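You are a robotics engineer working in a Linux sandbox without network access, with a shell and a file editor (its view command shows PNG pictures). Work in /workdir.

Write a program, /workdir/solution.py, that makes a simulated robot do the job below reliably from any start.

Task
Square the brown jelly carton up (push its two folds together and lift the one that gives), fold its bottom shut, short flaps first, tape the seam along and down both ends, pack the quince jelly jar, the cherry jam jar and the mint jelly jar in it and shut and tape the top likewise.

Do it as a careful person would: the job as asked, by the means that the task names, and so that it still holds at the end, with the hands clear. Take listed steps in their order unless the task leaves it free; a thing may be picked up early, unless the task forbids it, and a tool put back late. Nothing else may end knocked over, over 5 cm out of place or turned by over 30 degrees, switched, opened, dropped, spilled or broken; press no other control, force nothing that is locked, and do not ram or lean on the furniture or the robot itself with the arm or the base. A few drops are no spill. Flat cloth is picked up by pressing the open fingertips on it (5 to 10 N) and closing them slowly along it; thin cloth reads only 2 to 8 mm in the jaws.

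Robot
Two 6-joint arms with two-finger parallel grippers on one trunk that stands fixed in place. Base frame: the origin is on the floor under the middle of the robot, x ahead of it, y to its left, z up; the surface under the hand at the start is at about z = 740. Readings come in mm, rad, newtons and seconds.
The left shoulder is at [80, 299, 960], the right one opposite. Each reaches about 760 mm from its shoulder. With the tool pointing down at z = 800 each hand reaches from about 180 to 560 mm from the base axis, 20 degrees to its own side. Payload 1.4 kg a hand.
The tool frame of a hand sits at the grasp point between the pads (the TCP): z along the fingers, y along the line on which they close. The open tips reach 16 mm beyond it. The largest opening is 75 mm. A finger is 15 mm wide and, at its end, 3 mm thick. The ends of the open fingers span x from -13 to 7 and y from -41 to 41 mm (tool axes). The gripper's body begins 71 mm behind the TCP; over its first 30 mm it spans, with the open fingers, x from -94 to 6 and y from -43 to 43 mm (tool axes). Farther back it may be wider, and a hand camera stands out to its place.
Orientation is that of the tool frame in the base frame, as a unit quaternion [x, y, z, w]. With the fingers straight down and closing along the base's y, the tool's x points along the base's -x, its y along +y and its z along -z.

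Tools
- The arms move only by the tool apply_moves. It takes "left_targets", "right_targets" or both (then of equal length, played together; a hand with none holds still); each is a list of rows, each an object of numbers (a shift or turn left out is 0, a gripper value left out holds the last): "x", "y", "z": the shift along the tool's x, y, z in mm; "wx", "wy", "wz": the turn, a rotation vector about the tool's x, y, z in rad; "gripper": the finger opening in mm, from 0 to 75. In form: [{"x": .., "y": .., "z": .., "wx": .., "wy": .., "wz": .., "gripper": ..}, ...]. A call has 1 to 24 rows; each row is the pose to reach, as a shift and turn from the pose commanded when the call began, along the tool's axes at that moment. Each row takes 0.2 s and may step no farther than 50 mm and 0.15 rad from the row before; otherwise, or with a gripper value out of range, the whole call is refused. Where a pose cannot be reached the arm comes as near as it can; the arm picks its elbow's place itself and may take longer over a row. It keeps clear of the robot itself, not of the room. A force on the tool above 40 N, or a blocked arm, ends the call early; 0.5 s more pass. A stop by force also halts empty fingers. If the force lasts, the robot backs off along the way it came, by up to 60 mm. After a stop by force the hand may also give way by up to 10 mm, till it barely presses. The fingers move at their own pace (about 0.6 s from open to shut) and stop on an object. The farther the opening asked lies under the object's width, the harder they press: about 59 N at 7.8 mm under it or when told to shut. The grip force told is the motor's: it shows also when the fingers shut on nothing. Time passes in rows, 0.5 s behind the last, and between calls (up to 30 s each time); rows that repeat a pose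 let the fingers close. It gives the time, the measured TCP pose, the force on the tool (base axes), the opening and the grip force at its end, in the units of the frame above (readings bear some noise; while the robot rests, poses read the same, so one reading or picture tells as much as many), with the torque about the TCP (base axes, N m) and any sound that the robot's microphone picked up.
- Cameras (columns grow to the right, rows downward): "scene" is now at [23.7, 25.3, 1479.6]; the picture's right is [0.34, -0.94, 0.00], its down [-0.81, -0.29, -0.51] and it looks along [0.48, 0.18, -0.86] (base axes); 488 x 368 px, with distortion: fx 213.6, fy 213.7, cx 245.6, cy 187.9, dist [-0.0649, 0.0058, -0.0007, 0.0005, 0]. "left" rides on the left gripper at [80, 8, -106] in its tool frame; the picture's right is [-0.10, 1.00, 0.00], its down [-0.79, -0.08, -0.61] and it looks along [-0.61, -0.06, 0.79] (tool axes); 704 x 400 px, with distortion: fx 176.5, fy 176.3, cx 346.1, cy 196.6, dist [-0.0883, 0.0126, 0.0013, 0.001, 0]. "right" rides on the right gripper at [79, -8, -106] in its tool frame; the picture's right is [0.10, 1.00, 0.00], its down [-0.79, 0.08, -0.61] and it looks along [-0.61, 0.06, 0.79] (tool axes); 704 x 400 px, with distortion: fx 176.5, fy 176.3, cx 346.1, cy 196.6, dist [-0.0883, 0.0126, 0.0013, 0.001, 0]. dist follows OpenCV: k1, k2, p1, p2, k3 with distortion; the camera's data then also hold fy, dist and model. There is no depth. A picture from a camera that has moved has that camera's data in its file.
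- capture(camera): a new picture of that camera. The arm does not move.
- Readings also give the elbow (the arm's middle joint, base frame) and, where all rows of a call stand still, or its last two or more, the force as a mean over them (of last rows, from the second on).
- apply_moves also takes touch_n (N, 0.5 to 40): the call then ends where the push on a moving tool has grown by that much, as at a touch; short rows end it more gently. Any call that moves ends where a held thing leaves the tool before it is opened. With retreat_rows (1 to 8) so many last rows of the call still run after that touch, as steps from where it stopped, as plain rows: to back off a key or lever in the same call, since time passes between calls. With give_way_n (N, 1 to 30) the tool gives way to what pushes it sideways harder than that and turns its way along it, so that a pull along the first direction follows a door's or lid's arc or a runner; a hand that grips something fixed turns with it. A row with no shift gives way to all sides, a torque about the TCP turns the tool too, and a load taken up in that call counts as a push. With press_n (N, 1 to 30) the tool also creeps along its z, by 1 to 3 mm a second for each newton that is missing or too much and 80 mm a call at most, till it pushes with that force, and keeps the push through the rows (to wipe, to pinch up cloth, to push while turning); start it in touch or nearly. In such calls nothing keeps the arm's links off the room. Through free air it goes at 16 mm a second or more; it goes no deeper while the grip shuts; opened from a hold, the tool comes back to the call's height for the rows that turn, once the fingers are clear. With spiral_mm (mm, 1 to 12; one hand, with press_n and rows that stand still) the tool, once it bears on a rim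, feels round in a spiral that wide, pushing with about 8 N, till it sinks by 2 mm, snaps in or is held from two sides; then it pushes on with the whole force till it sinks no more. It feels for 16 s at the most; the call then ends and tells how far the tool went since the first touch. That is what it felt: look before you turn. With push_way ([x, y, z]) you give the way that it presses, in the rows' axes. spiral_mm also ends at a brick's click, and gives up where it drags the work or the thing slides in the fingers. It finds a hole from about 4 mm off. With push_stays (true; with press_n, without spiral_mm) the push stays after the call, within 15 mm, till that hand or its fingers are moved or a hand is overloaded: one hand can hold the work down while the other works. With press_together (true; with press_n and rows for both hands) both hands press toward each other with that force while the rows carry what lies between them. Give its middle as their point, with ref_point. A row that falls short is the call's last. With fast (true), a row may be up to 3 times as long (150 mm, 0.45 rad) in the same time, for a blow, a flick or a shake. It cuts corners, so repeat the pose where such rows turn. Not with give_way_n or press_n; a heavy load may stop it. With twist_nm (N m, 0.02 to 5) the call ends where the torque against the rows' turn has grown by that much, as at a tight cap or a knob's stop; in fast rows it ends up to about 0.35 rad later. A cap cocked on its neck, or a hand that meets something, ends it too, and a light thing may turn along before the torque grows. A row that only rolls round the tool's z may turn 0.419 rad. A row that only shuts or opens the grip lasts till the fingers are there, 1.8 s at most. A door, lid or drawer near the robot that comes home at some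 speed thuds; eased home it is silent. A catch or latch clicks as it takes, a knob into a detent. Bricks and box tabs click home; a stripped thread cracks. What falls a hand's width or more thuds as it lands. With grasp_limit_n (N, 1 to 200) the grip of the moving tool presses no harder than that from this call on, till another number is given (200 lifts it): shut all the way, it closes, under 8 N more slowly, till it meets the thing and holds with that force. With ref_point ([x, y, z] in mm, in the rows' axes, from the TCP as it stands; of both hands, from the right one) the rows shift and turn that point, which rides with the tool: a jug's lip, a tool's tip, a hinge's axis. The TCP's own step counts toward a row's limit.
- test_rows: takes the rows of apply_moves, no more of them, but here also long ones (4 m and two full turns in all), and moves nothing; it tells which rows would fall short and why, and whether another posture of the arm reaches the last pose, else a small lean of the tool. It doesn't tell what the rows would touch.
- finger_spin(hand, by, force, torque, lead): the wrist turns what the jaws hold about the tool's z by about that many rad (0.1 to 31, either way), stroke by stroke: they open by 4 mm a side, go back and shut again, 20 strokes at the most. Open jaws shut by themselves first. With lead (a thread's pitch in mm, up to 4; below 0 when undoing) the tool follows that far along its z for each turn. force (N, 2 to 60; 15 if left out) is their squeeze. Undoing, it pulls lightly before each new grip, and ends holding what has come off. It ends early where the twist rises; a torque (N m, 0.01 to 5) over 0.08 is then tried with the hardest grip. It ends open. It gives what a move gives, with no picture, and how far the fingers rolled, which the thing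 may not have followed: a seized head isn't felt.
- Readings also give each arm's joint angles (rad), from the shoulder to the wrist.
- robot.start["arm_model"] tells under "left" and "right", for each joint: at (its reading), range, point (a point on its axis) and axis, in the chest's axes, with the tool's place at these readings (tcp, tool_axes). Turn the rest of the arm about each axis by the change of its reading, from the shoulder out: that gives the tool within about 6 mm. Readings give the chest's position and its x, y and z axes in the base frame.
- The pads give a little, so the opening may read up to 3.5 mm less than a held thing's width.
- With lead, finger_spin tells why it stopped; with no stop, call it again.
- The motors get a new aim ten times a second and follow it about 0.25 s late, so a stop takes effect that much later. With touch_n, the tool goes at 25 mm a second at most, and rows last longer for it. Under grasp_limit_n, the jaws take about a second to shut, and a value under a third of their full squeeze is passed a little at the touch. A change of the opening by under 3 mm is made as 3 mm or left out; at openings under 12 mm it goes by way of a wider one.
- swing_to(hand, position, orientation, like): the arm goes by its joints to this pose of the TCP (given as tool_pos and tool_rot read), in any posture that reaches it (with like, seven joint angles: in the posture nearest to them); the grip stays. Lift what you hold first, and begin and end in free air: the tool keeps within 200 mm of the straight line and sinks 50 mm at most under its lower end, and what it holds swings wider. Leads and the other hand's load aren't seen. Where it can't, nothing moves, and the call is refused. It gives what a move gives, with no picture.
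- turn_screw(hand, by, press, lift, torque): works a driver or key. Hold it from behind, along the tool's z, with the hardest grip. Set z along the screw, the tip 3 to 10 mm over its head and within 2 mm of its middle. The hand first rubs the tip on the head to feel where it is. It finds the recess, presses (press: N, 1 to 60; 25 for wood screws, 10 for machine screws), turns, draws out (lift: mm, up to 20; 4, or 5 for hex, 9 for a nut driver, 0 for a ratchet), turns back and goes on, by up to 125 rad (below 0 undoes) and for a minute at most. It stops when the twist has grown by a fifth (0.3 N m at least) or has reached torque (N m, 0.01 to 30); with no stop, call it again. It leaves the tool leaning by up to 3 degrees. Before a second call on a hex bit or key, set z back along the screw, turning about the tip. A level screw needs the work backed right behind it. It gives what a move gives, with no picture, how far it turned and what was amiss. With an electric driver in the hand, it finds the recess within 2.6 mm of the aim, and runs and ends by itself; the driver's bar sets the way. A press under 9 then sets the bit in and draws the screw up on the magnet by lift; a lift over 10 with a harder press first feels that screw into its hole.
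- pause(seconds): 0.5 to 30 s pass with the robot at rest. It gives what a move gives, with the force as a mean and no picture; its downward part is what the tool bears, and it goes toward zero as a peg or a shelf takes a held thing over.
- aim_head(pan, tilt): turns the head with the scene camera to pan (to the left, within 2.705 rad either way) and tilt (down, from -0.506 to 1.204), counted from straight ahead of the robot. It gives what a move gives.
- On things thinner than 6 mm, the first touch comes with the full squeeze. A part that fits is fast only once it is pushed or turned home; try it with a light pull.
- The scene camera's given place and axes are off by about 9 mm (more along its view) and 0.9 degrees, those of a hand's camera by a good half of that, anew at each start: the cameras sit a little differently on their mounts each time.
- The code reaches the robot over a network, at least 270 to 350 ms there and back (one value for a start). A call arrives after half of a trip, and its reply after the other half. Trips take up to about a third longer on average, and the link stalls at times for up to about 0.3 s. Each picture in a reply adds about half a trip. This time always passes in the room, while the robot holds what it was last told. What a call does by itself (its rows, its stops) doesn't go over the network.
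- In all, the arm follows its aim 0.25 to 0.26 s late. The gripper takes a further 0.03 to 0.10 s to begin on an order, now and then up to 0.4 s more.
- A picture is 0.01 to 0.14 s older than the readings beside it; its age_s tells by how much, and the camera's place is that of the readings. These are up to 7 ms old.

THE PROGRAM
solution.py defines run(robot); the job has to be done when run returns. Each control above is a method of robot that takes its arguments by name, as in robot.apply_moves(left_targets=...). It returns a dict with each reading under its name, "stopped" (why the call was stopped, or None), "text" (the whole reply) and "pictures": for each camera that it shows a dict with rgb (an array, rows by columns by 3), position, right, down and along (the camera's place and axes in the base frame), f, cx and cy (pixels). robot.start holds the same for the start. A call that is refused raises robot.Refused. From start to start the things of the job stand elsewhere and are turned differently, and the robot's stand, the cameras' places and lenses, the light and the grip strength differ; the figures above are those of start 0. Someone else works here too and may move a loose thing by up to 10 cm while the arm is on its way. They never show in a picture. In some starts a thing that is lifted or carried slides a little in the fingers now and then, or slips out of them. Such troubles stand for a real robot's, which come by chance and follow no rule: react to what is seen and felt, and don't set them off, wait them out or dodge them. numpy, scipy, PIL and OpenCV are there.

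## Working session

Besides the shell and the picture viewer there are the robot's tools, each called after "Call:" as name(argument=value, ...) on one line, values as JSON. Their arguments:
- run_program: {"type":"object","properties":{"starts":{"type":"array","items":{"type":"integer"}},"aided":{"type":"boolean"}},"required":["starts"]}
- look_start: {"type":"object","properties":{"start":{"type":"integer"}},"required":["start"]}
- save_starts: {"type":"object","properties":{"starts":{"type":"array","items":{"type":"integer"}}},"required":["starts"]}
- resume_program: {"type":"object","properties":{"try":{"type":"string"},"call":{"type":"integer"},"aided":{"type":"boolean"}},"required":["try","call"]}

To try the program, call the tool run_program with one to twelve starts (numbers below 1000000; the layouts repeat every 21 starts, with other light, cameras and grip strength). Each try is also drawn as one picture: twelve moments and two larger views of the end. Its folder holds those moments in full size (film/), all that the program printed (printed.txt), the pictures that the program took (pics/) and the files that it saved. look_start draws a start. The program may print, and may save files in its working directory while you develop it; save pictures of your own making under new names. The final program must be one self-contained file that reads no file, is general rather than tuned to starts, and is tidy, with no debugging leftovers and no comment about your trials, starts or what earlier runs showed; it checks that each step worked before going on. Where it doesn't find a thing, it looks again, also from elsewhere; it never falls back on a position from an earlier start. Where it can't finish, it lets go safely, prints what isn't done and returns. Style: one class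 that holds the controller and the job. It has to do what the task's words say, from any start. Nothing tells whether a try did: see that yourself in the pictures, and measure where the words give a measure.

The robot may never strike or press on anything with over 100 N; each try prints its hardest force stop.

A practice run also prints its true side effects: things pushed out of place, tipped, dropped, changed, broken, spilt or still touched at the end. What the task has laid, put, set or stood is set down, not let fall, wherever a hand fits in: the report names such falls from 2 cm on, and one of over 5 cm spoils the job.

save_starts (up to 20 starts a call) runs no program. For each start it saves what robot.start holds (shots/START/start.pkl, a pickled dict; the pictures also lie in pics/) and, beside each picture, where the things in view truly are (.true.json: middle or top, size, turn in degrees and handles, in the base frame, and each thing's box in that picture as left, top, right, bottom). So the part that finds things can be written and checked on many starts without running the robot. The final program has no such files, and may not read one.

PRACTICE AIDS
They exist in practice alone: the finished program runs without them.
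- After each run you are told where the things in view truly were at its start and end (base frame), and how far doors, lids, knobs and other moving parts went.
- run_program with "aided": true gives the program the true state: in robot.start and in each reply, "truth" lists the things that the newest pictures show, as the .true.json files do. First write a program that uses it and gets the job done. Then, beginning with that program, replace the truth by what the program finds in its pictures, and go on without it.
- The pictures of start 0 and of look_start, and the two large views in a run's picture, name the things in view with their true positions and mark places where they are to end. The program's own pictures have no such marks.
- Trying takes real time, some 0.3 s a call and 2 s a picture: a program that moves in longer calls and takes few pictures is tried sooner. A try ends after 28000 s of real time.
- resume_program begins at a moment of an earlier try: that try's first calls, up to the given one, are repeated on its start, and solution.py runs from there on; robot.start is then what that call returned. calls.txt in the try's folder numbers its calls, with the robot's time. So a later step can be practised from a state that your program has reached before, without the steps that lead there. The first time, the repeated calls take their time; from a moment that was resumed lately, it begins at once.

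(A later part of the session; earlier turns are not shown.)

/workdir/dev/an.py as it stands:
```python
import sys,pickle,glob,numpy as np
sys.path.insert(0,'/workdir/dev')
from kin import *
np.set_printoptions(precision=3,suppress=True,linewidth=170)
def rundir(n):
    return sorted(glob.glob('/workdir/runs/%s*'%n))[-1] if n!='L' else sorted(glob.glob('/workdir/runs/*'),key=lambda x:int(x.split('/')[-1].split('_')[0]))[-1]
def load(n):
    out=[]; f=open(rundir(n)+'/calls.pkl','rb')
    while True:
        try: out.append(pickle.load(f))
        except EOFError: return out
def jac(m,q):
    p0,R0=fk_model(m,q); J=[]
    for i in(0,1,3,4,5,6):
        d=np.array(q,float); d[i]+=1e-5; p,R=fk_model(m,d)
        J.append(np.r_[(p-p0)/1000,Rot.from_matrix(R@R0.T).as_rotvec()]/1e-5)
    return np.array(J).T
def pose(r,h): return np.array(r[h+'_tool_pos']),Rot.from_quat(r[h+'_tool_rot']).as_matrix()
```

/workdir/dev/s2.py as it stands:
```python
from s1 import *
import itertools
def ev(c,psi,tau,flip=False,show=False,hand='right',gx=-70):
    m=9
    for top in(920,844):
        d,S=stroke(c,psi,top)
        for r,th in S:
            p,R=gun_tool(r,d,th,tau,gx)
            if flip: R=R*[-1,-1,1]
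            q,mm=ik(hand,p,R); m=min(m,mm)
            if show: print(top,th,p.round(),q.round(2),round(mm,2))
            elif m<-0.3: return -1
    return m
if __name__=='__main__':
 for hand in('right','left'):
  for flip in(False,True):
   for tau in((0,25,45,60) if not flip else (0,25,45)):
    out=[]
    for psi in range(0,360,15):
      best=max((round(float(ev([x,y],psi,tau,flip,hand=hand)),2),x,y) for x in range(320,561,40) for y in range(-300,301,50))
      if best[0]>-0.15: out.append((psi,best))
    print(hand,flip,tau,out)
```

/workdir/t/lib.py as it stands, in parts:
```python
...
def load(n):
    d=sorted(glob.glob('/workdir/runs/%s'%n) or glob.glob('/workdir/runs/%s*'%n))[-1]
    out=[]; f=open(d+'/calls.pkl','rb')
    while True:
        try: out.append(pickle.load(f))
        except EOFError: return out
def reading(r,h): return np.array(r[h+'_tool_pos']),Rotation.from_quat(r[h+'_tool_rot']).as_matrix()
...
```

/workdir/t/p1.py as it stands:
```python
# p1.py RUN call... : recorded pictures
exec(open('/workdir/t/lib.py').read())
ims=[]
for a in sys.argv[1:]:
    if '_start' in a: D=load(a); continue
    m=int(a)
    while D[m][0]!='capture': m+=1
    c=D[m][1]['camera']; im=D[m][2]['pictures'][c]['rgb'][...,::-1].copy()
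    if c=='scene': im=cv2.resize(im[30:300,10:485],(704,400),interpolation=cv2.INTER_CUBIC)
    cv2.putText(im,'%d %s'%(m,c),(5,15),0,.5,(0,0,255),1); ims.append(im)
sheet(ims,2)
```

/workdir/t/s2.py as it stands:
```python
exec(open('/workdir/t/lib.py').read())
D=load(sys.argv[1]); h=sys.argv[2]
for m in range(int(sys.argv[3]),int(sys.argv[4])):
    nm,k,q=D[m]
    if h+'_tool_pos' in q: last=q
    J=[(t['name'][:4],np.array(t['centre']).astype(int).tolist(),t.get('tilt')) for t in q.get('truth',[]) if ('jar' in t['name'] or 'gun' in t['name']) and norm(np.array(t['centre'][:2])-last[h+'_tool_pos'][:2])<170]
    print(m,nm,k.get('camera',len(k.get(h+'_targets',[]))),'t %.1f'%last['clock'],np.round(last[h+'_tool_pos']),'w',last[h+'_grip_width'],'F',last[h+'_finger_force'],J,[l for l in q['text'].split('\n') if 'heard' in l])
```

View /workdir/tmp/m.png

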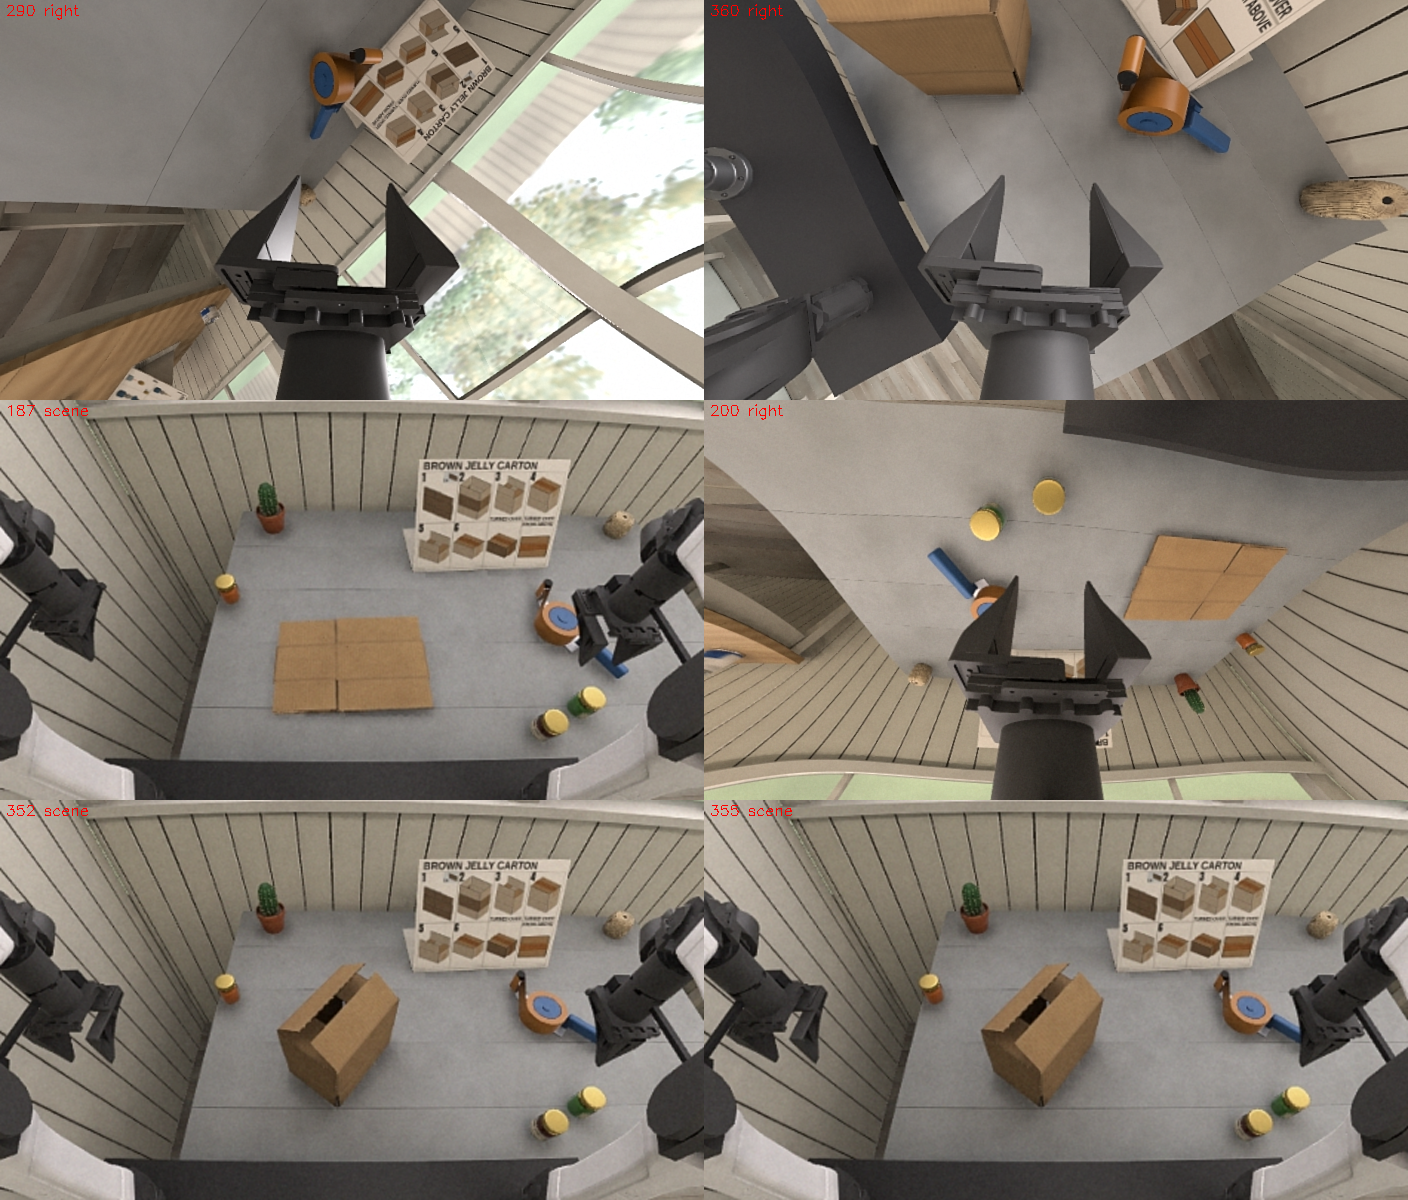

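```bash
cd /workdir && cat t/s1.py; python3 t/s1.py $(ls runs | grep -E '^(06[4-9]|07[0-9])_') 2>&1 | cut -c1-200 | tail -40
```

```text
exec(open('/workdir/t/lib.py').read())
for run in sys.argv[1:]:
    D=load(run)
    for n,(name,kw,r) in enumerate(D):
        if r.get('stopped') and 'left the tool' in r['stopped']:
            h='left' if '(left' in r['stopped'] else 'right'
            print('=====',run,n,r['stopped'][:60])
            for m in range(n-2,min(n+5,len(D))):
                nm,k,q=D[m]
                if nm=='capture': continue
                J=[(t['name'][:4],np.array(t['centre']).astype(int).tolist(),t.get('tilt')) for t in q.get('truth',[]) if ('jar' in t['name'] or 'gun' in t['name']) and norm(np.array(t['centre'][:2])-r[h+'_tool_pos'][:2])<170]
                print(m,nm,len(k.get(h+'_targets',[])),'t %.1f'%q['clock'],np.round(q[h+'_tool_pos']),'w',q[h+'_grip_width'],'F',q[h+'_finger_force'],J,[l for l in q['text'].split('\n') if 'heard' in l])
===== 079_start28 275 stopped in row 20 (right hand): the held thing left the tool
273 apply_moves 2 t 527.3 [ 559. -490.  766.] w 21.8 F 55.8 [] []
274 apply_moves 3 t 528.8 [ 558. -485.  796.] w 21.8 F 56.3 [] []
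275 apply_moves 20 t 533.9 [ 638. -282. 1013.] w 0.0 F 38.6 [('blue', [679, -306, 790], 90)] ['heard: thud']
276 pause 0 t 535.7 [ 638. -282. 1013.] w 0.0 F 38.5 [('blue', [680, -307, 789], 90)] []
277 apply_moves 1 t 536.7 [ 638. -282. 1010.] w 0.0 F 37.8 [('blue', [680, -307, 789], 90)] []
278 apply_moves 0 t 539.4 [ 638. -282. 1010.] w 0.0 F 38.2 [('blue', [680, -307, 789], 90)] []
279 apply_moves 0 t 542.4 [ 638. -282. 1010.] w 0.0 F 38.4 [('blue', [680, -307, 789], 90)] []
===== 079_start64 112 stopped in row 10 (right hand): the held thing left the tool
110 apply_moves 2 t 204.5 [484. 156. 796.] w 51.4 F 31.7 [] []
111 apply_moves 3 t 206.0 [486. 154. 824.] w 52.1 F 1.6 [] []
112 apply_moves 20 t 209.7 [ 566. -133.  900.] w 8.0 F 0.1 [('quin', [558, -45, 784], 2)] []
113 pause 0 t 211.5 [ 565. -132.  901.] w 0.0 F 0.2 [('quin', [558, -45, 784], 2)] []
114 apply_moves 1 t 212.5 [ 565. -132.  901.] w 0.0 F 0.0 [('quin', [558, -45, 784], 2)] []
115 apply_moves 0 t 213.6 [ 565. -132.  901.] w 0.0 F 0.1 [('quin', [558, -45, 784], 2)] []
116 swing_to 0 t 214.6 [ 565. -132.  901.] w 0.0 F 0.1 [('quin', [558, -45, 784], 2)] []
===== 079_start68 112 stopped in row 5 (left hand): the held thing left the tool; 
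110 apply_moves 2 t 204.0 [568. 302. 789.] w 53.5 F 32.3 [('quin', [351, 540, 776], 0), ('cher', [567, 309, 776], 0)] []
111 apply_moves 3 t 205.4 [566. 300. 820.] w 53.5 F 32.2 [('quin', [351, 540, 776], 0), ('cher', [566, 307, 806], 0)] []
112 apply_moves 20 t 208.8 [471. 435. 951.] w 0.0 F 24.3 [('quin', [351, 540, 776], 0), ('cher', [486, 455, 767], 90)] []
113 pause 0 t 210.6 [471. 436. 951.] w 0.0 F 24.0 [('quin', [351, 540, 776], 0), ('cher', [486, 455, 767], 90)] []
114 apply_moves 1 t 211.7 [471. 437. 950.] w 0.0 F 24.6 [('quin', [351, 540, 776], 0), ('cher', [486, 455, 767], 90)] []
115 apply_moves 11 t 214.8 [290. 431. 998.] w 0.0 F 24.7 [('quin', [351, 540, 776], 0), ('cher', [486, 455, 767], 90)] []
116 swing_to 0 t 215.8 [288. 430. 998.] w 0.0 F 24.6 [('quin', [351, 540, 776], 0), ('cher', [486, 455, 767], 90)] []
===== 079_start72 344 stopped in row 6 (right hand): the held thing left the tool;
342 apply_moves 2 t 653.6 [ 457. -637.  762.] w 21.8 F 53.9 [('blue', [495, -592, 769], 0)] []
343 apply_moves 3 t 655.1 [ 459. -634.  797.] w 21.8 F 53.9 [('blue', [496, -590, 802], 1)] []
344 apply_moves 20 t 657.1 [ 543. -568.  865.] w 0.0 F 41.1 [('blue', [540, -567, 769], 0)] []
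345 pause 0 t 658.9 [ 543. -569.  865.] w 0.0 F 41.0 [('blue', [540, -567, 769], 0)] []
346 apply_moves 1 t 660.0 [ 542. -568.  864.] w 0.0 F 41.0 [('blue', [540, -567, 769], 0)] []
347 apply_moves 0 t 662.6 [ 542. -568.  864.] w 0.0 F 40.8 [('blue', [540, -567, 769], 0)] []
348 apply_moves 0 t 665.9 [ 542. -568.  864.] w 0.0 F 40.8 [('blue', [540, -567, 769], 0)] []
===== 079_start74 105 stopped in row 1 (right hand): the held thing left the tool;
103 apply_moves 2 t 196.0 [688. -19. 802.] w 49.6 F 30.8 [('cher', [690, -20, 776], 0)] []
104 apply_moves 3 t 197.5 [691. -18. 834.] w 50.7 F 0.1 [('cher', [692, -20, 776], 0)] []
105 apply_moves 20 t 199.7 [701. -22. 857.] w 0.0 F 38.3 [('cher', [692, -19, 776], 0)] []
106 pause 0 t 201.5 [701. -22. 857.] w 0.0 F 38.5 [('cher', [692, -19, 776], 0)] []
107 apply_moves 1 t 202.6 [701. -22. 857.] w 0.0 F 38.3 [('cher', [692, -19, 776], 0)] []
108 apply_moves 0 t 203.7 [701. -22. 856.] w 0.0 F 38.1 [('cher', [692, -19, 776], 0)] []
109 swing_to 0 t 204.8 [701. -22. 856.] w 0.0 F 38.3 [('cher', [692, -19, 776], 0)] []
```

```bash
cd /workdir && echo "### 74"; sed -n '/== 3 /,$p' runs/079_start74/log.txt | grep -v "measure\|route" | cut -c1-180 | head -44; python3 t/s2.py 079_start74 right 214 223 | cut -c1-200;  echo "### 75"; sed -n '/== 3 /,$p' runs/079_start75/log.txt | grep -E "gun|right" | cut -c1-180; echo "### 65"; python3 t/s2.py 079_start65 right 62 72 | cut -c1-200; grep '!!' runs/079_start65/log.txt | head -3 | cut -c1-400
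```

```text
### 74
== 3 find a place for the tape gun call 67 t=127 cpu=8
== 4 make room call 68 t=127 cpu=9
  #72 pick right [389.9 -86.9 785. ] z [0.0, 0.0, -1.0] | quin[514  -2 776] cher[689 -18 776] mint[401 -95 776]
    width 53.2
  #78 release right [ 240. -360.  785.] width 53.0
  #86 pick left [506.4   5.9 792. ] z [0.48, -0.31, -0.82] | quin[514  -2 776] cher[689 -18 776] mint[ 241 -366  776] blue[ 306 -527  769]y-35
    width 50.9
  #92 release left [640. 320. 792.] width 48.1
  #99 pick right [680.8  -7.4 796.6] z [0.77, 0.36, -0.53] | quin[645 309 776] cher[689 -18 776] mint[ 241 -366  776]
    width 50.7
  #116 fallen 3 ['cherry'] [687.4 -13.8 767. ] 7 1 | quin[645 309 776] cher[692 -19 776] mint[ 241 -366  776] blue[ 306 -527  769]y-35
  #120 jars quin[633.1 319.6] cher[677.6  -7.5] mint[ 237.6 -360.4] | quin[645 309 776] cher[692 -19 776] mint[ 241 -366  776] blue[ 306 -527  769]y-35
  #123 pick right [677.6  -7.5 796.6] z [0.77, 0.36, -0.53] | quin[645 309 776] cher[692 -19 776] mint[ 241 -366  776]
    width 49.6
  #130 release right [ 360.  -720.   796.6] width 49.6
  #147 fallen 3 ['cherry'] [ 359.6 -729.2  767. ] -65 2 | quin[645 309 776] cher[ 356 -731  776] mint[ 241 -366  776] blue[ 306 -527  769]y-35
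  #150 fallen 4 ['cherry'] [ 355.1 -731.1  767. ] -53 3 | quin[645 309 776] cher[ 356 -731  776] mint[ 241 -366  776] blue[ 306 -527  769]y-35
  #151 fallen 5 ['cherry'] [ 355.5 -730.4  767. ] -57 4 | quin[645 309 776] cher[ 356 -731  776] mint[ 241 -366  776] blue[ 306 -527  769]y-35
  #154 fallen 6 ['cherry'] [ 357.  -729.2  767. ] -58 5 | quin[645 309 776] cher[ 356 -731  776] mint[ 241 -366  776] blue[ 306 -527  769]y-35
  #155 fallen 7 ['cherry'] [ 357.  -729.2  767. ] -58 5 | quin[645 309 776] cher[ 356 -731  776] mint[ 241 -366  776] blue[ 306 -527  769]y-35
  #158 fallen 8 ['cherry'] [ 357.  -729.2  767. ] -58 6 | quin[645 309 776] cher[ 356 -731  776] mint[ 241 -366  776] blue[ 306 -527  769]y-35
  #159 fallen 9 ['cherry'] [ 357.  -729.2  767. ] -58 6 | quin[645 309 776] cher[ 356 -731  776] mint[ 241 -366  776] blue[ 306 -527  769]y-35
  #162 fallen 10 ['cherry'] [ 357.  -729.2  767. ] -59 7 | quin[645 309 776] cher[ 356 -731  776] mint[ 241 -366  776] blue[ 306 -527  769]y-35
  #164 pick right [ 363.2 -739.5  767. ] z [0.21, -0.35, -0.91] | quin[645 309 776] cher[ 356 -731  776] mint[ 241 -366  776] blue[ 306 -527  769]y-35
    width 50.4
  #170 release right [ 249.6 -626.   766. ] width 50.4
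  #176 jars quin[633.6 319.8] cher[ 256.9 -608.4] mint[ 237.4 -358.4] | quin[645 309 776] cher[ 259 -618  776] mint[ 241 -366  776] blue[ 306 -527  769]y-35
  #179 pick right [ 260.8 -611.8  789. ] z [0.07, -0.33, -0.94] | quin[645 309 776] cher[ 259 -618  776] mint[ 241 -366  776] blue[ 306 -527  769]y-35
    width 48.8
  #185 release right [ 360. -720.  789.] width 48.8
  #204 fallen 3 ['cherry'] [ 362.6 -723.   767. ] -78 2 | quin[645 309 776] cher[ 352 -726  776] mint[ 241 -366  776] blue[ 306 -527  769]y-35
  #207 fallen 4 ['cherry'] [ 348.9 -724.1  767. ] -58 3 | quin[645 309 776] cher[ 352 -726  776] mint[ 241 -366  776] blue[ 306 -527  769]y-35
  #208 fallen 5 ['cherry'] [ 348.9 -724.1  767. ] -58 3 | quin[645 309 776] cher[ 352 -726  776] mint[ 241 -366  776] blue[ 306 -527  769]y-35
  #213 jars quin[633.5 319.8] cher[ 354.  -711.5] mint[ 237.1 -359.4] | quin[645 309 776] cher[ 352 -726  776] mint[ 241 -366  776] blue[ 306 -527  769]y-35
== 5 lay the tape gun ready call 214 t=412 cpu=33
  #218 pick right [ 255.6 -504.5  764. ] z [-0.22, 0.14, -0.97] | quin[645 309 776] cher[ 352 -726  776] mint[ 241 -366  776] blue[ 306 -527  769]y-35
TROUBLE #221 something blocks the fingers ['<lambda>:2025', 'carry_gun:1913', 'take_gun:1905', 'pick:2151', 'pick:1079']
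  #230 pick right [ 256.9 -504.6  764. ] z [-0.22, 0.14, -0.97] | quin[645 309 776] cher[ 352 -726  776] mint[ 241 -366  776] blue[ 306 -527  769]y-35
TROUBLE #233 something blocks the fingers ['<lambda>:2025', 'carry_gun:1913', 'take_gun:1905', 'pick:2151', 'pick:1079']
  #242 pick right [ 254.5 -502.9  764. ] z [-0.22, 0.14, -0.97] | quin[645 309 776] cher[ 352 -726  776] mint[ 241 -366  776] blue[ 306 -526  769]y-35
TROUBLE #245 something blocks the fingers ['<lambda>:2025', 'carry_gun:1913', 'take_gun:1905', 'pick:2151', 'pick:1079']
  #254 pick right [ 255.4 -502.   764. ] z [-0.22, 0.14, -0.97] | quin[645 309 776] cher[ 352 -726  776] mint[ 241 -366  776] blue[ 307 -525  769]y-35
TROUBLE #257 something blocks the fingers ['<lambda>:2025', 'carry_gun:1913', 'take_gun:1905', 'pick:2151', 'pick:1079']
== END call 261 t=485
### 75
== 3 find a place for the tape gun call 96 t=186 cpu=11
  #136 pick right [ 571.5 -328.6  789. ] z [0.34, -0.02, -0.94] | quin[760 237 776] cher[355 536 776] mint[ 568 -343  776] blue[ 589 -456  769]y10
  #142 release right [ 260. -520.  789.] width 52.9
== 5 lay the tape gun ready call 177 t=338 cpu=22
  #181 pick right [ 550.4 -472.4  764. ] z [0.69, 0.15, -0.71] | quin[760 237 776] cher[355 536 776] mint[ 246 -519  776] blue[ 589 -456  769]y10
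  #187 release right [ 557.  -507.7  764. ] width 21.9
  #193 gun [ 578. -459.  769.] 47 1 | blue[ 573 -471  769]y43
  #327 pick right [ 558.9 -507.5  764. ] z [0.24, 0.24, -0.94] | quin[760 237 776] cher[355 536 776] mint[ 246 -519  776] blue[ 573 -471  769]y43
  #361 release right [ 558.9 -507.5  764. ] width 21.9
== 11 turn the carton upright call 375 t=757 cpu=38
  #376 gun [ 587. -463.  769.] 47 1 | blue[ 580 -475  769]y44
  #401 measure scene 0.92 upright [339.5   0.8 176.9  87.2] | true [344.2  -4.2 792.3] 175.5 open 87 tilt 0 rt=1
  #436 measure scene 0.91 upright [343.8   8.5 179.5  87.1] | true [348.7   4.1 792.3] 178.3 open 87 tilt 0 rt=1
  #462 pick right [ 254.2 -514.2  808. ] z [0.0, -0.0, -1.0] | quin[276  33 783] cher[307 -17 783] mint[ 246 -519  776] blue[ 580 -475  769]y44
  #472 release right [348.2  24.1 811. ] width 49.7
  #489 measure scene 0.93 upright [392.3   2.4  93.9  87.7] | true [396.1  -2.7 792.3] 92.7 open 87 tilt 0 ft=-1 rb=89 rt=1
  #506 measure scene 0.93 upright [451.6   6.3 147.6  87.3] | true [455.3   0.3 792.4] 146.1 open 87 tilt 0 ft=1 rt=61
  #542 pick right [ 569.  -511.7  764. ] z [0.24, 0.25, -0.94] | quin[411  65 783] cher[409   6 783] mint[465  12 779] blue[ 580 -475  769]y44
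  route right 3 0.5s [ 566.5 -520.2  794.2]
  #576 release right [ 569.  -511.7  764. ] width 21.9
== 17 put the tape gun back call 590 t=1196 cpu=48
  #591 gun [ 593. -463.  769.] 48 1 | blue[ 588 -476  769]y45
TROUBLE #591 no hand reaches there ['return_gun:1923', 'carry_gun:1912', 'best:1573']
TROUBLE #594 no hand reaches there ['return_gun:1923', 'carry_gun:1912', 'best:1573']
TROUBLE #597 no hand reaches there ['return_gun:1923', 'carry_gun:1912', 'best:1573']
TROUBLE #600 no hand reaches there ['return_gun:1923', 'carry_gun:1912', 'best:1573']
### 65
62 apply_moves 1 t 130.3 [ 286. -433. 1002.] w 74.9 F 0.0 [] []
63 capture scene t 130.3 [ 286. -433. 1002.] w 74.9 F 0.0 [] []
64 pause 0 t 132.7 [ 285. -433. 1002.] w 74.9 F 0.0 [] []
65 capture left t 132.7 [ 285. -433. 1002.] w 74.9 F 0.0 [] []
66 pause 0 t 134.7 [ 286. -433. 1002.] w 74.9 F 0.1 [] []
67 capture right t 134.7 [ 286. -433. 1002.] w 74.9 F 0.1 [] []
68 apply_moves 15 t 140.2 [ 744. -152.  858.] w 0.0 F 38.1 [('mint', [641, -50, 776], 0), ('blue', [810, -48, 769], 0)] []
69 apply_moves 20 t 144.0 [ 686. -162.  764.] w 0.0 F 0.1 [('mint', [641, -50, 776], 0), ('blue', [805, -55, 769], 0)] []
70 pause 0 t 145.8 [ 686. -163.  764.] w 0.0 F 0.0 [('mint', [641, -50, 776], 0), ('blue', [805, -55, 769], 0)] []
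71 apply_moves 1 t 146.9 [ 686. -163.  764.] w 0.0 F 0.0 [('mint', [641, -50, 776], 0), ('blue', [805, -55, 769], 0)] []
   !! #69 apply_moves stopped in row 15 (right hand): the force on the tool passed its limit at 40 N (the readings are from after the stop); the commanded pose is now the measured one ['stopped in row 15 (right hand): the force on the tool passed its limit at 40 N (the readings are from after the stop); the commanded pose is now the measured one']
   !! #72 apply_moves stopped in row 4 (right hand): the force on the tool passed its limit at 62 N (the readings are from after the stop); the commanded pose is now the measured one ['stopped in row 4 (right hand): the force on the tool passed its limit at 62 N (the readings are from after the stop); the commanded pose is now the measured one']
   !! #75 apply_moves stopped in row 3 (right hand): the force on the tool passed its limit at 46 N (the readings are from after the stop); the commanded pose is now the measured one ['stopped in row 3 (right hand): the force on the tool passed its limit at 46 N (the readings are from after the stop); the commanded pose is now the measured one']Traceback (most recent call last):
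  File "/workdir/t/s2.py", line 6, in <module>
    J=[(t['name'][:4],np.array(t['centre']).astype(int).tolist(),t.get('tilt')) for t in q.get('truth',[]) if ('jar' in t['name'] or 'gun' in t['name']) and norm(np.array(t['centre'][:2])-last[h+'_tool_pos'][:2])<170]
                                                                                                                                                                                            ^^^^
NameError: name 'last' is not defined. Did you mean: 'list'?
```

```bash
cd /workdir && cat > t/s3.py <<'E'
exec(open('/workdir/t/lib.py').read())
D=load(sys.argv[1]); h=sys.argv[2]
for m in range(int(sys.argv[3]),int(sys.argv[4])):
    nm,k,q=D[m]
    if nm=='capture': continue
    p,R=reading(q,h)
    print(m,nm,len(k.get(h+'_targets',[])),p,'z',R[:,2].round(2).tolist(),'x',R[:,0].round(2).tolist(),'F',np.array(q[h+'_ft_force']),'q',np.delete(q[h+'_joint angles'],2).round(2).tolist(),'w',q[h+'_grip_width'])
E
python3 t/s3.py 079_start65 right 66 80; python3 t/s3.py 079_start74 right 215 226; echo "### 68"; sed -n '/== 4 /,/== 5/p' runs/079_start68/log.txt | grep -v "measure\|route" | cut -c1-170 | tail -n +8;  sed -n '/== 12 /,$p' runs/079_start68/log.txt | grep -v "measure\|route" | cut -c1-170 | head -16
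python3 - <<'E'
import cv2,numpy as np,glob
a=cv2.imread(sorted(glob.glob('/workdir/runs/079_start65/film/*'))[-1]); b=cv2.imread(sorted(glob.glob('/workdir/runs/079_start74/film/*'))[-1]); print(a.shape)
cv2.imwrite('/workdir/tmp/m.png',np.hstack([a,b]))
E
```

```text
66 pause 0 [ 285.5 -432.6 1002.5] z [0.02, -0.04, -1.0] x [-1.0, 0.04, -0.02] F [ 0.6 -0.3 -0.4] q [-0.44, 0.08, 1.65, 1.38, 1.6, -0.4] w 74.9
68 apply_moves 15 [ 743.9 -152.3  858. ] z [0.83, 0.16, -0.53] x [-0.17, 0.99, 0.03] F [-3.1 -0.5  2.2] q [0.14, 1.13, 1.03, -0.04, 1.53, 1.58] w 0.0
69 apply_moves 20 [ 686.  -161.9  763.9] z [0.75, 0.14, -0.64] x [-0.17, 0.99, 0.02] F [-2.6 -1.1  3.7] q [0.14, 1.13, 1.35, -0.21, 1.54, 1.57] w 0.0
70 pause 0 [ 686.5 -163.4  764.4] z [0.76, 0.14, -0.64] x [-0.16, 0.99, 0.02] F [2.4 0.5 0.9] q [0.14, 1.12, 1.35, -0.21, 1.54, 1.57] w 0.0
71 apply_moves 1 [ 686.5 -163.4  764.4] z [0.76, 0.14, -0.64] x [-0.16, 0.99, 0.02] F [2.5 0.6 0.8] q [0.14, 1.12, 1.35, -0.21, 1.54, 1.57] w 0.0
72 apply_moves 8 [ 688.8 -162.   771.1] z [0.81, 0.15, -0.57] x [-0.17, 0.99, 0.02] F [ 0.5 -3.   0.6] q [0.14, 1.12, 1.42, -0.36, 1.54, 1.57] w 14.8
73 apply_moves 0 [ 689.3 -162.7  770.9] z [0.8, 0.15, -0.58] x [-0.16, 0.99, 0.02] F [ 5.   1.6 -1.3] q [0.14, 1.12, 1.4, -0.33, 1.53, 1.57] w 14.8
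74 swing_to 0 [ 689.3 -162.7  770.8] z [0.8, 0.15, -0.58] x [-0.16, 0.99, 0.02] F [ 4.9  0.6 -0.9] q [0.14, 1.12, 1.4, -0.33, 1.53, 1.57] w 14.8
75 apply_moves 15 [ 690.3 -164.4  771. ] z [0.8, 0.14, -0.59] x [-0.16, 0.99, 0.02] F [-0.3  2.5  0.2] q [0.13, 1.12, 1.4, -0.32, 1.53, 1.57] w 14.8
76 pause 0 [ 690.  -164.   770.9] z [0.79, 0.15, -0.59] x [-0.16, 0.99, 0.02] F [ 4.6  0.4 -0.2] q [0.13, 1.12, 1.4, -0.31, 1.53, 1.57] w 14.8
77 apply_moves 1 [ 690.  -163.9  770.9] z [0.79, 0.15, -0.59] x [-0.16, 0.99, 0.02] F [ 5.2  1.8 -3.1] q [0.13, 1.12, 1.4, -0.31, 1.53, 1.57] w 14.8
78 apply_moves 8 [ 692.3 -162.4  776.9] z [0.83, 0.16, -0.54] x [-0.17, 0.99, 0.03] F [-1.3 -0.9  2.2] q [0.14, 1.12, 1.43, -0.41, 1.53, 1.58] w 29.5
79 swing_to 0 [ 692.6 -162.3  776.9] z [0.82, 0.15, -0.54] x [-0.16, 0.99, 0.03] F [ 3.6  1.8 -0.3] q [0.14, 1.12, 1.42, -0.4, 1.53, 1.58] w 29.5
215 apply_moves 5 [ 266.9 -519.7  863.2] z [-0.22, 0.15, -0.96] x [-0.77, 0.58, 0.27] F [-1.2  1.5  1.4] q [-0.77, 0.62, 1.57, 1.22, 1.62, -0.12] w 60.0
216 pause 0 [ 266.5 -520.   863. ] z [-0.22, 0.15, -0.96] x [-0.77, 0.58, 0.27] F [-1.1  1.7  0. ] q [-0.77, 0.62, 1.57, 1.22, 1.62, -0.12] w 60.0
219 apply_moves 4 [ 267.7 -520.4  820. ] z [-0.23, 0.15, -0.96] x [-0.77, 0.58, 0.27] F [-0.7 -0.4  0.6] q [-0.77, 0.69, 1.63, 1.09, 1.62, -0.12] w 60.0
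220 apply_moves 1 [ 265.4 -519.9  813.7] z [-0.23, 0.15, -0.96] x [-0.77, 0.58, 0.27] F [ 1.2 -0.8  0.1] q [-0.77, 0.7, 1.65, 1.06, 1.62, -0.13] w 60.0
221 apply_moves 5 [ 259.2 -515.7  790.4] z [-0.22, 0.14, -0.97] x [-0.78, 0.57, 0.26] F [ 4.1 -3.9 17.1] q [-0.78, 0.71, 1.72, 0.96, 1.62, -0.14] w 59.9
222 pause 0 [ 259.3 -515.4  790.6] z [-0.22, 0.15, -0.97] x [-0.78, 0.57, 0.26] F [ 3.9 -4.  15.3] q [-0.78, 0.71, 1.73, 0.96, 1.62, -0.14] w 59.9
223 apply_moves 1 [ 259.3 -515.4  790.5] z [-0.22, 0.15, -0.97] x [-0.78, 0.57, 0.26] F [ 4.2 -4.7 15.6] q [-0.78, 0.71, 1.73, 0.96, 1.62, -0.14] w 59.9
224 apply_moves 8 [ 266.2 -521.4  887.2] z [-0.23, 0.15, -0.96] x [-0.77, 0.57, 0.27] F [ 0.1 -0.2 -1.4] q [-0.77, 0.59, 1.51, 1.31, 1.62, -0.13] w 75.0
225 apply_moves 5 [ 283.4 -441.9  999.6] z [-0.01, -0.01, -1.0] x [-1.0, 0.05, 0.01] F [ 2.3 -0.8  1.5] q [-0.49, 0.12, 1.62, 1.4, 1.58, -0.44] w 75.0
### 68
  #97 release left [340. 540. 785.] width 53.0
  #106 pick left [560.8 307.1 785. ] z [-0.0, 0.0, -1.0] | quin[351 540 776] cher[568 309 776] mint[ 262 -524  776] blue[ 539 -356  769]y10
    width 53.5
  #122 fallen 3 ['cherry'] [480.8 462.6 767. ] 174 2 | quin[351 540 776] cher[486 455 767]t90 mint[ 262 -524  776] blue[ 539 -356  769]y10
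  #126 fallen 4 ['cherry'] [479.2 459.6 767. ] 169 3 | quin[351 540 776] cher[486 455 767]t90 mint[ 262 -524  776] blue[ 539 -356  769]y10
  #127 fallen 5 ['cherry'] [480.  455.2 767. ] 166 3 | quin[351 540 776] cher[486 455 767]t90 mint[ 262 -524  776] blue[ 539 -356  769]y10
  #131 fallen 6 ['cherry'] [479.2 456.6 767. ] 164 5 | quin[351 540 776] cher[486 455 767]t90 mint[ 262 -524  776] blue[ 539 -356  769]y10
  #133 pick left [467.7 460.  767. ] z [0.13, -0.04, -0.99] | quin[351 540 776] cher[486 455 767]t90 mint[ 262 -524  776] blue[ 539 -356  769]y10
    width 53.7
  #139 release left [469.6 554.  766. ] width 53.7
  #149 fallen 3 ['cherry'] [482.2 547.  767. ] -169 1 | quin[351 540 776] cher[487 550 767]t90 mint[ 262 -524  776] blue[ 539 -356  769]y10
  #152 fallen 4 ['cherry'] [483. 550. 767.] -158 2 | quin[351 540 776] cher[487 550 767]t90 mint[ 262 -524  776] blue[ 539 -356  769]y10
  #153 fallen 5 ['cherry'] [480.8 553.4 767. ] -156 3 | quin[351 540 776] cher[487 550 767]t90 mint[ 262 -524  776] blue[ 539 -356  769]y10
  #157 fallen 6 ['cherry'] [480.4 553.8 767. ] -156 4 | quin[351 540 776] cher[487 550 767]t90 mint[ 262 -524  776] blue[ 539 -356  769]y10
  #159 pick left [469.4 548.8 767. ] z [0.13, 0.06, -0.99] | quin[351 540 776] cher[487 550 767]t90 mint[ 262 -524  776] blue[ 539 -356  769]y10
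TROUBLE #163 the grip missed ['slide:1535', 'take_stock:1356', 'find_jars:2142', 'find_jars:1323', 'find_jars:2142', 'find_jars:1322', 'right_jar:1437', 'pick:2151', 'pic
  #168 jars quin[343.5 539.2] cher[480.6 539.5] mint[ 256. -513.] | quin[351 540 776] cher[544 570 767]t90 mint[ 262 -524  776] blue[ 539 -356  769]y10
  #176 jars quin[345.  540.5] cher[476.1 535.2] mint[ 255.9 -512.9] | quin[351 540 776] cher[544 570 767]t90 mint[ 262 -524  776] blue[ 539 -356  769]y10
  #186 jars quin[343.9 539.4] cher[482.6 540.4] mint[ 256. -513.] | quin[351 540 776] cher[544 570 767]t90 mint[ 262 -524  776] blue[ 539 -356  769]y10
== 5 lay the tape gun ready call 186 t=353 cpu=25
== 12 pack the quince jar call 408 t=840 cpu=44
  #408 jars quin[345.6 539.4] cher[481.2 538. ] mint[ 256.8 -516.2] | quin[351 540 776] cher[544 570 767]t90 mint[ 262 -524  776] blue[ 604 -448  769]y44
  #412 pick left [337.6 543.4 808. ] z [-0.16, 0.06, -0.98] | quin[351 540 776] cher[544 570 767]t90 mint[ 262 -524  776] blue[ 604 -448  769]y44
    width 49.7
  #422 release left [269.4  24.3 814. ] width 49.7
  packed True {'quince': array([ 65.2, -25.5])} quin[285  24 783] cher[544 570 767]t90 mint[ 262 -524  776]
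== 13 pack the cherry jar call 428 t=871 cpu=44
  #430 jars cher[478.1 543.8] mint[ 256.5 -516. ] | quin[285  24 783] cher[544 570 767]t90 mint[ 262 -524  776] blue[ 604 -448  769]y44
  #435 pick left [478.1 543.8 808. ] z [0.05, -0.05, -1.0] | quin[285  24 783] cher[544 570 767]t90 mint[ 262 -524  776] blue[ 604 -448  769]y44
TROUBLE #439 the grip missed ['pack:1488', 'take_jar:1391', 'pick:2151', 'pick:1082']
  LIMIT -0.02 left 3 [483.5 544.3 943.1]
  packed False {'quince': array([ 65.2, -25.5])} quin[285  24 783] cher[544 570 767]t90 mint[ 262 -524  776] blue[ 604 -448  769]y44
  #448 jars cher[481.4 537.8] mint[ 256.6 -516.1] | quin[285  24 783] cher[544 570 767]t90 mint[ 262 -524  776] blue[ 604 -448  769]y44
  #453 pick left [481.4 537.8 808. ] z [0.04, -0.05, -1.0] | quin[285  24 783] cher[544 570 767]t90 mint[ 262 -524  776] blue[ 604 -448  769]y44
TROUBLE #457 the grip missed ['pack:1488', 'take_jar:1391', 'pick:2151', 'pick:1082']
  LIMIT -0.02 left 3 [486.7 538.3 943. ]
(400, 640, 3)
```

View /workdir/tmp/m.png

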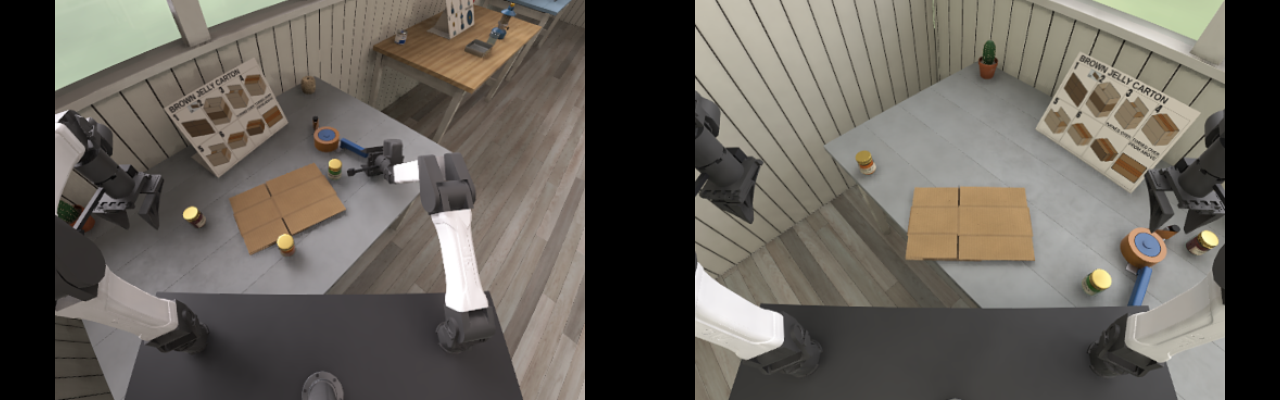

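```bash
cd /workdir && python3 - <<'E'
import cv2,numpy as np
a=cv2.imread('/workdir/runs/079_start65/film.png'); print(a.shape); cv2.imwrite('/workdir/tmp/m2.png',a[a.shape[0]//2+40:])
E
python3 t/p1.py 079_start74 217 229 079_start68 158 165 166 168; python3 - <<'E'
exec(open('/workdir/t/lib.py').read())
D=load('079_start65')
for m in (69,72,75): print(m,[ {k:round(v,2) for k,v in r.items()} for r in D[m][1]['right_targets'][:16:5]]); 
print(D[72][2]['text'])
E
```

```text
(1000, 1280, 3)
69 [{'x': -0.27, 'y': -7.66, 'z': 4.79, 'wx': 0.0, 'wy': 0.0, 'wz': 0.0, 'gripper': 0.0}, {'x': -3.67, 'y': -74.46, 'z': 28.7, 'wx': 0.09, 'wy': -0.01, 'wz': -0.01, 'gripper': 0.0}, {'x': -9.02, 'y': -191.64, 'z': 8.54, 'wx': 0.38, 'wy': -0.03, 'wz': -0.03, 'gripper': 0.0}, {'x': -9.93, 'y': -216.21, 'z': -37.11, 'wx': 0.41, 'wy': -0.02, 'wz': -0.03, 'gripper': 0.0}]
72 [{'x': 0.0, 'y': 0.0, 'z': 0.0, 'wx': 0.0, 'wy': 0.0, 'wz': 0.0, 'gripper': 15.0}, {'x': -0.46, 'y': 36.95, 'z': -78.71, 'wx': 0.0, 'wy': -0.0, 'wz': -0.0, 'gripper': 15.0}]
75 [{'x': -24.89, 'y': 2.5, 'z': -15.26, 'wx': 0.06, 'wy': -0.03, 'wz': -0.11}, {'x': -135.27, 'y': -4.71, 'z': -143.47, 'wx': 0.41, 'wy': -0.04, 'wz': -0.6}, {'x': -195.87, 'y': -31.29, 'z': -332.93, 'wx': 0.72, 'wy': 0.22, 'wz': -1.02}]
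clock: 148.9
left_tool_pos: [283.7, 432.1, 1003.3]
left_tool_rot: [0.007, 1.0, 0.011, -0.011]
left_ft_force: [0.0, -0.2, -0.3]
left_moment: [0.0, 0.0, -0.01]
left_grip_width: 74.9
left_finger_force: 0.1
left_joint angles: [-0.44, 0.11, 0.0, 1.62, 1.421, 1.6, -0.454]
left_elbow: [104.1, 320.9, 1222.1]
right_tool_pos: [688.8, -162.0, 771.1]
right_tool_rot: [0.576, 0.674, 0.36, 0.292]
right_ft_force: [0.5, -3.0, 0.6]
right_moment: [0.42, 0.82, 1.16]
right_grip_width: 14.8
right_finger_force: 0.1
right_joint angles: [0.138, 1.119, 0.0, 1.421, -0.361, 1.536, 1.571]
right_elbow: [315.0, -264.9, 1075.2]
right joints allow a turn about the tool's z of: [0.349, -3.665]
chest position: [0.1, -0.1, 959.9]
chest axes: [[1.0, 0.0, -0.0002], [0.0, 1.0, 0.0001], [0.0002, -0.0001, 1.0]]
head pan, tilt: [0.002, 1.0]
stops so far: 2, the hardest at 62 N
stopped in row 4 (right hand): the force on the tool passed its limit at 62 N (the readings are from after the stop); the commanded pose is now the measured one
```

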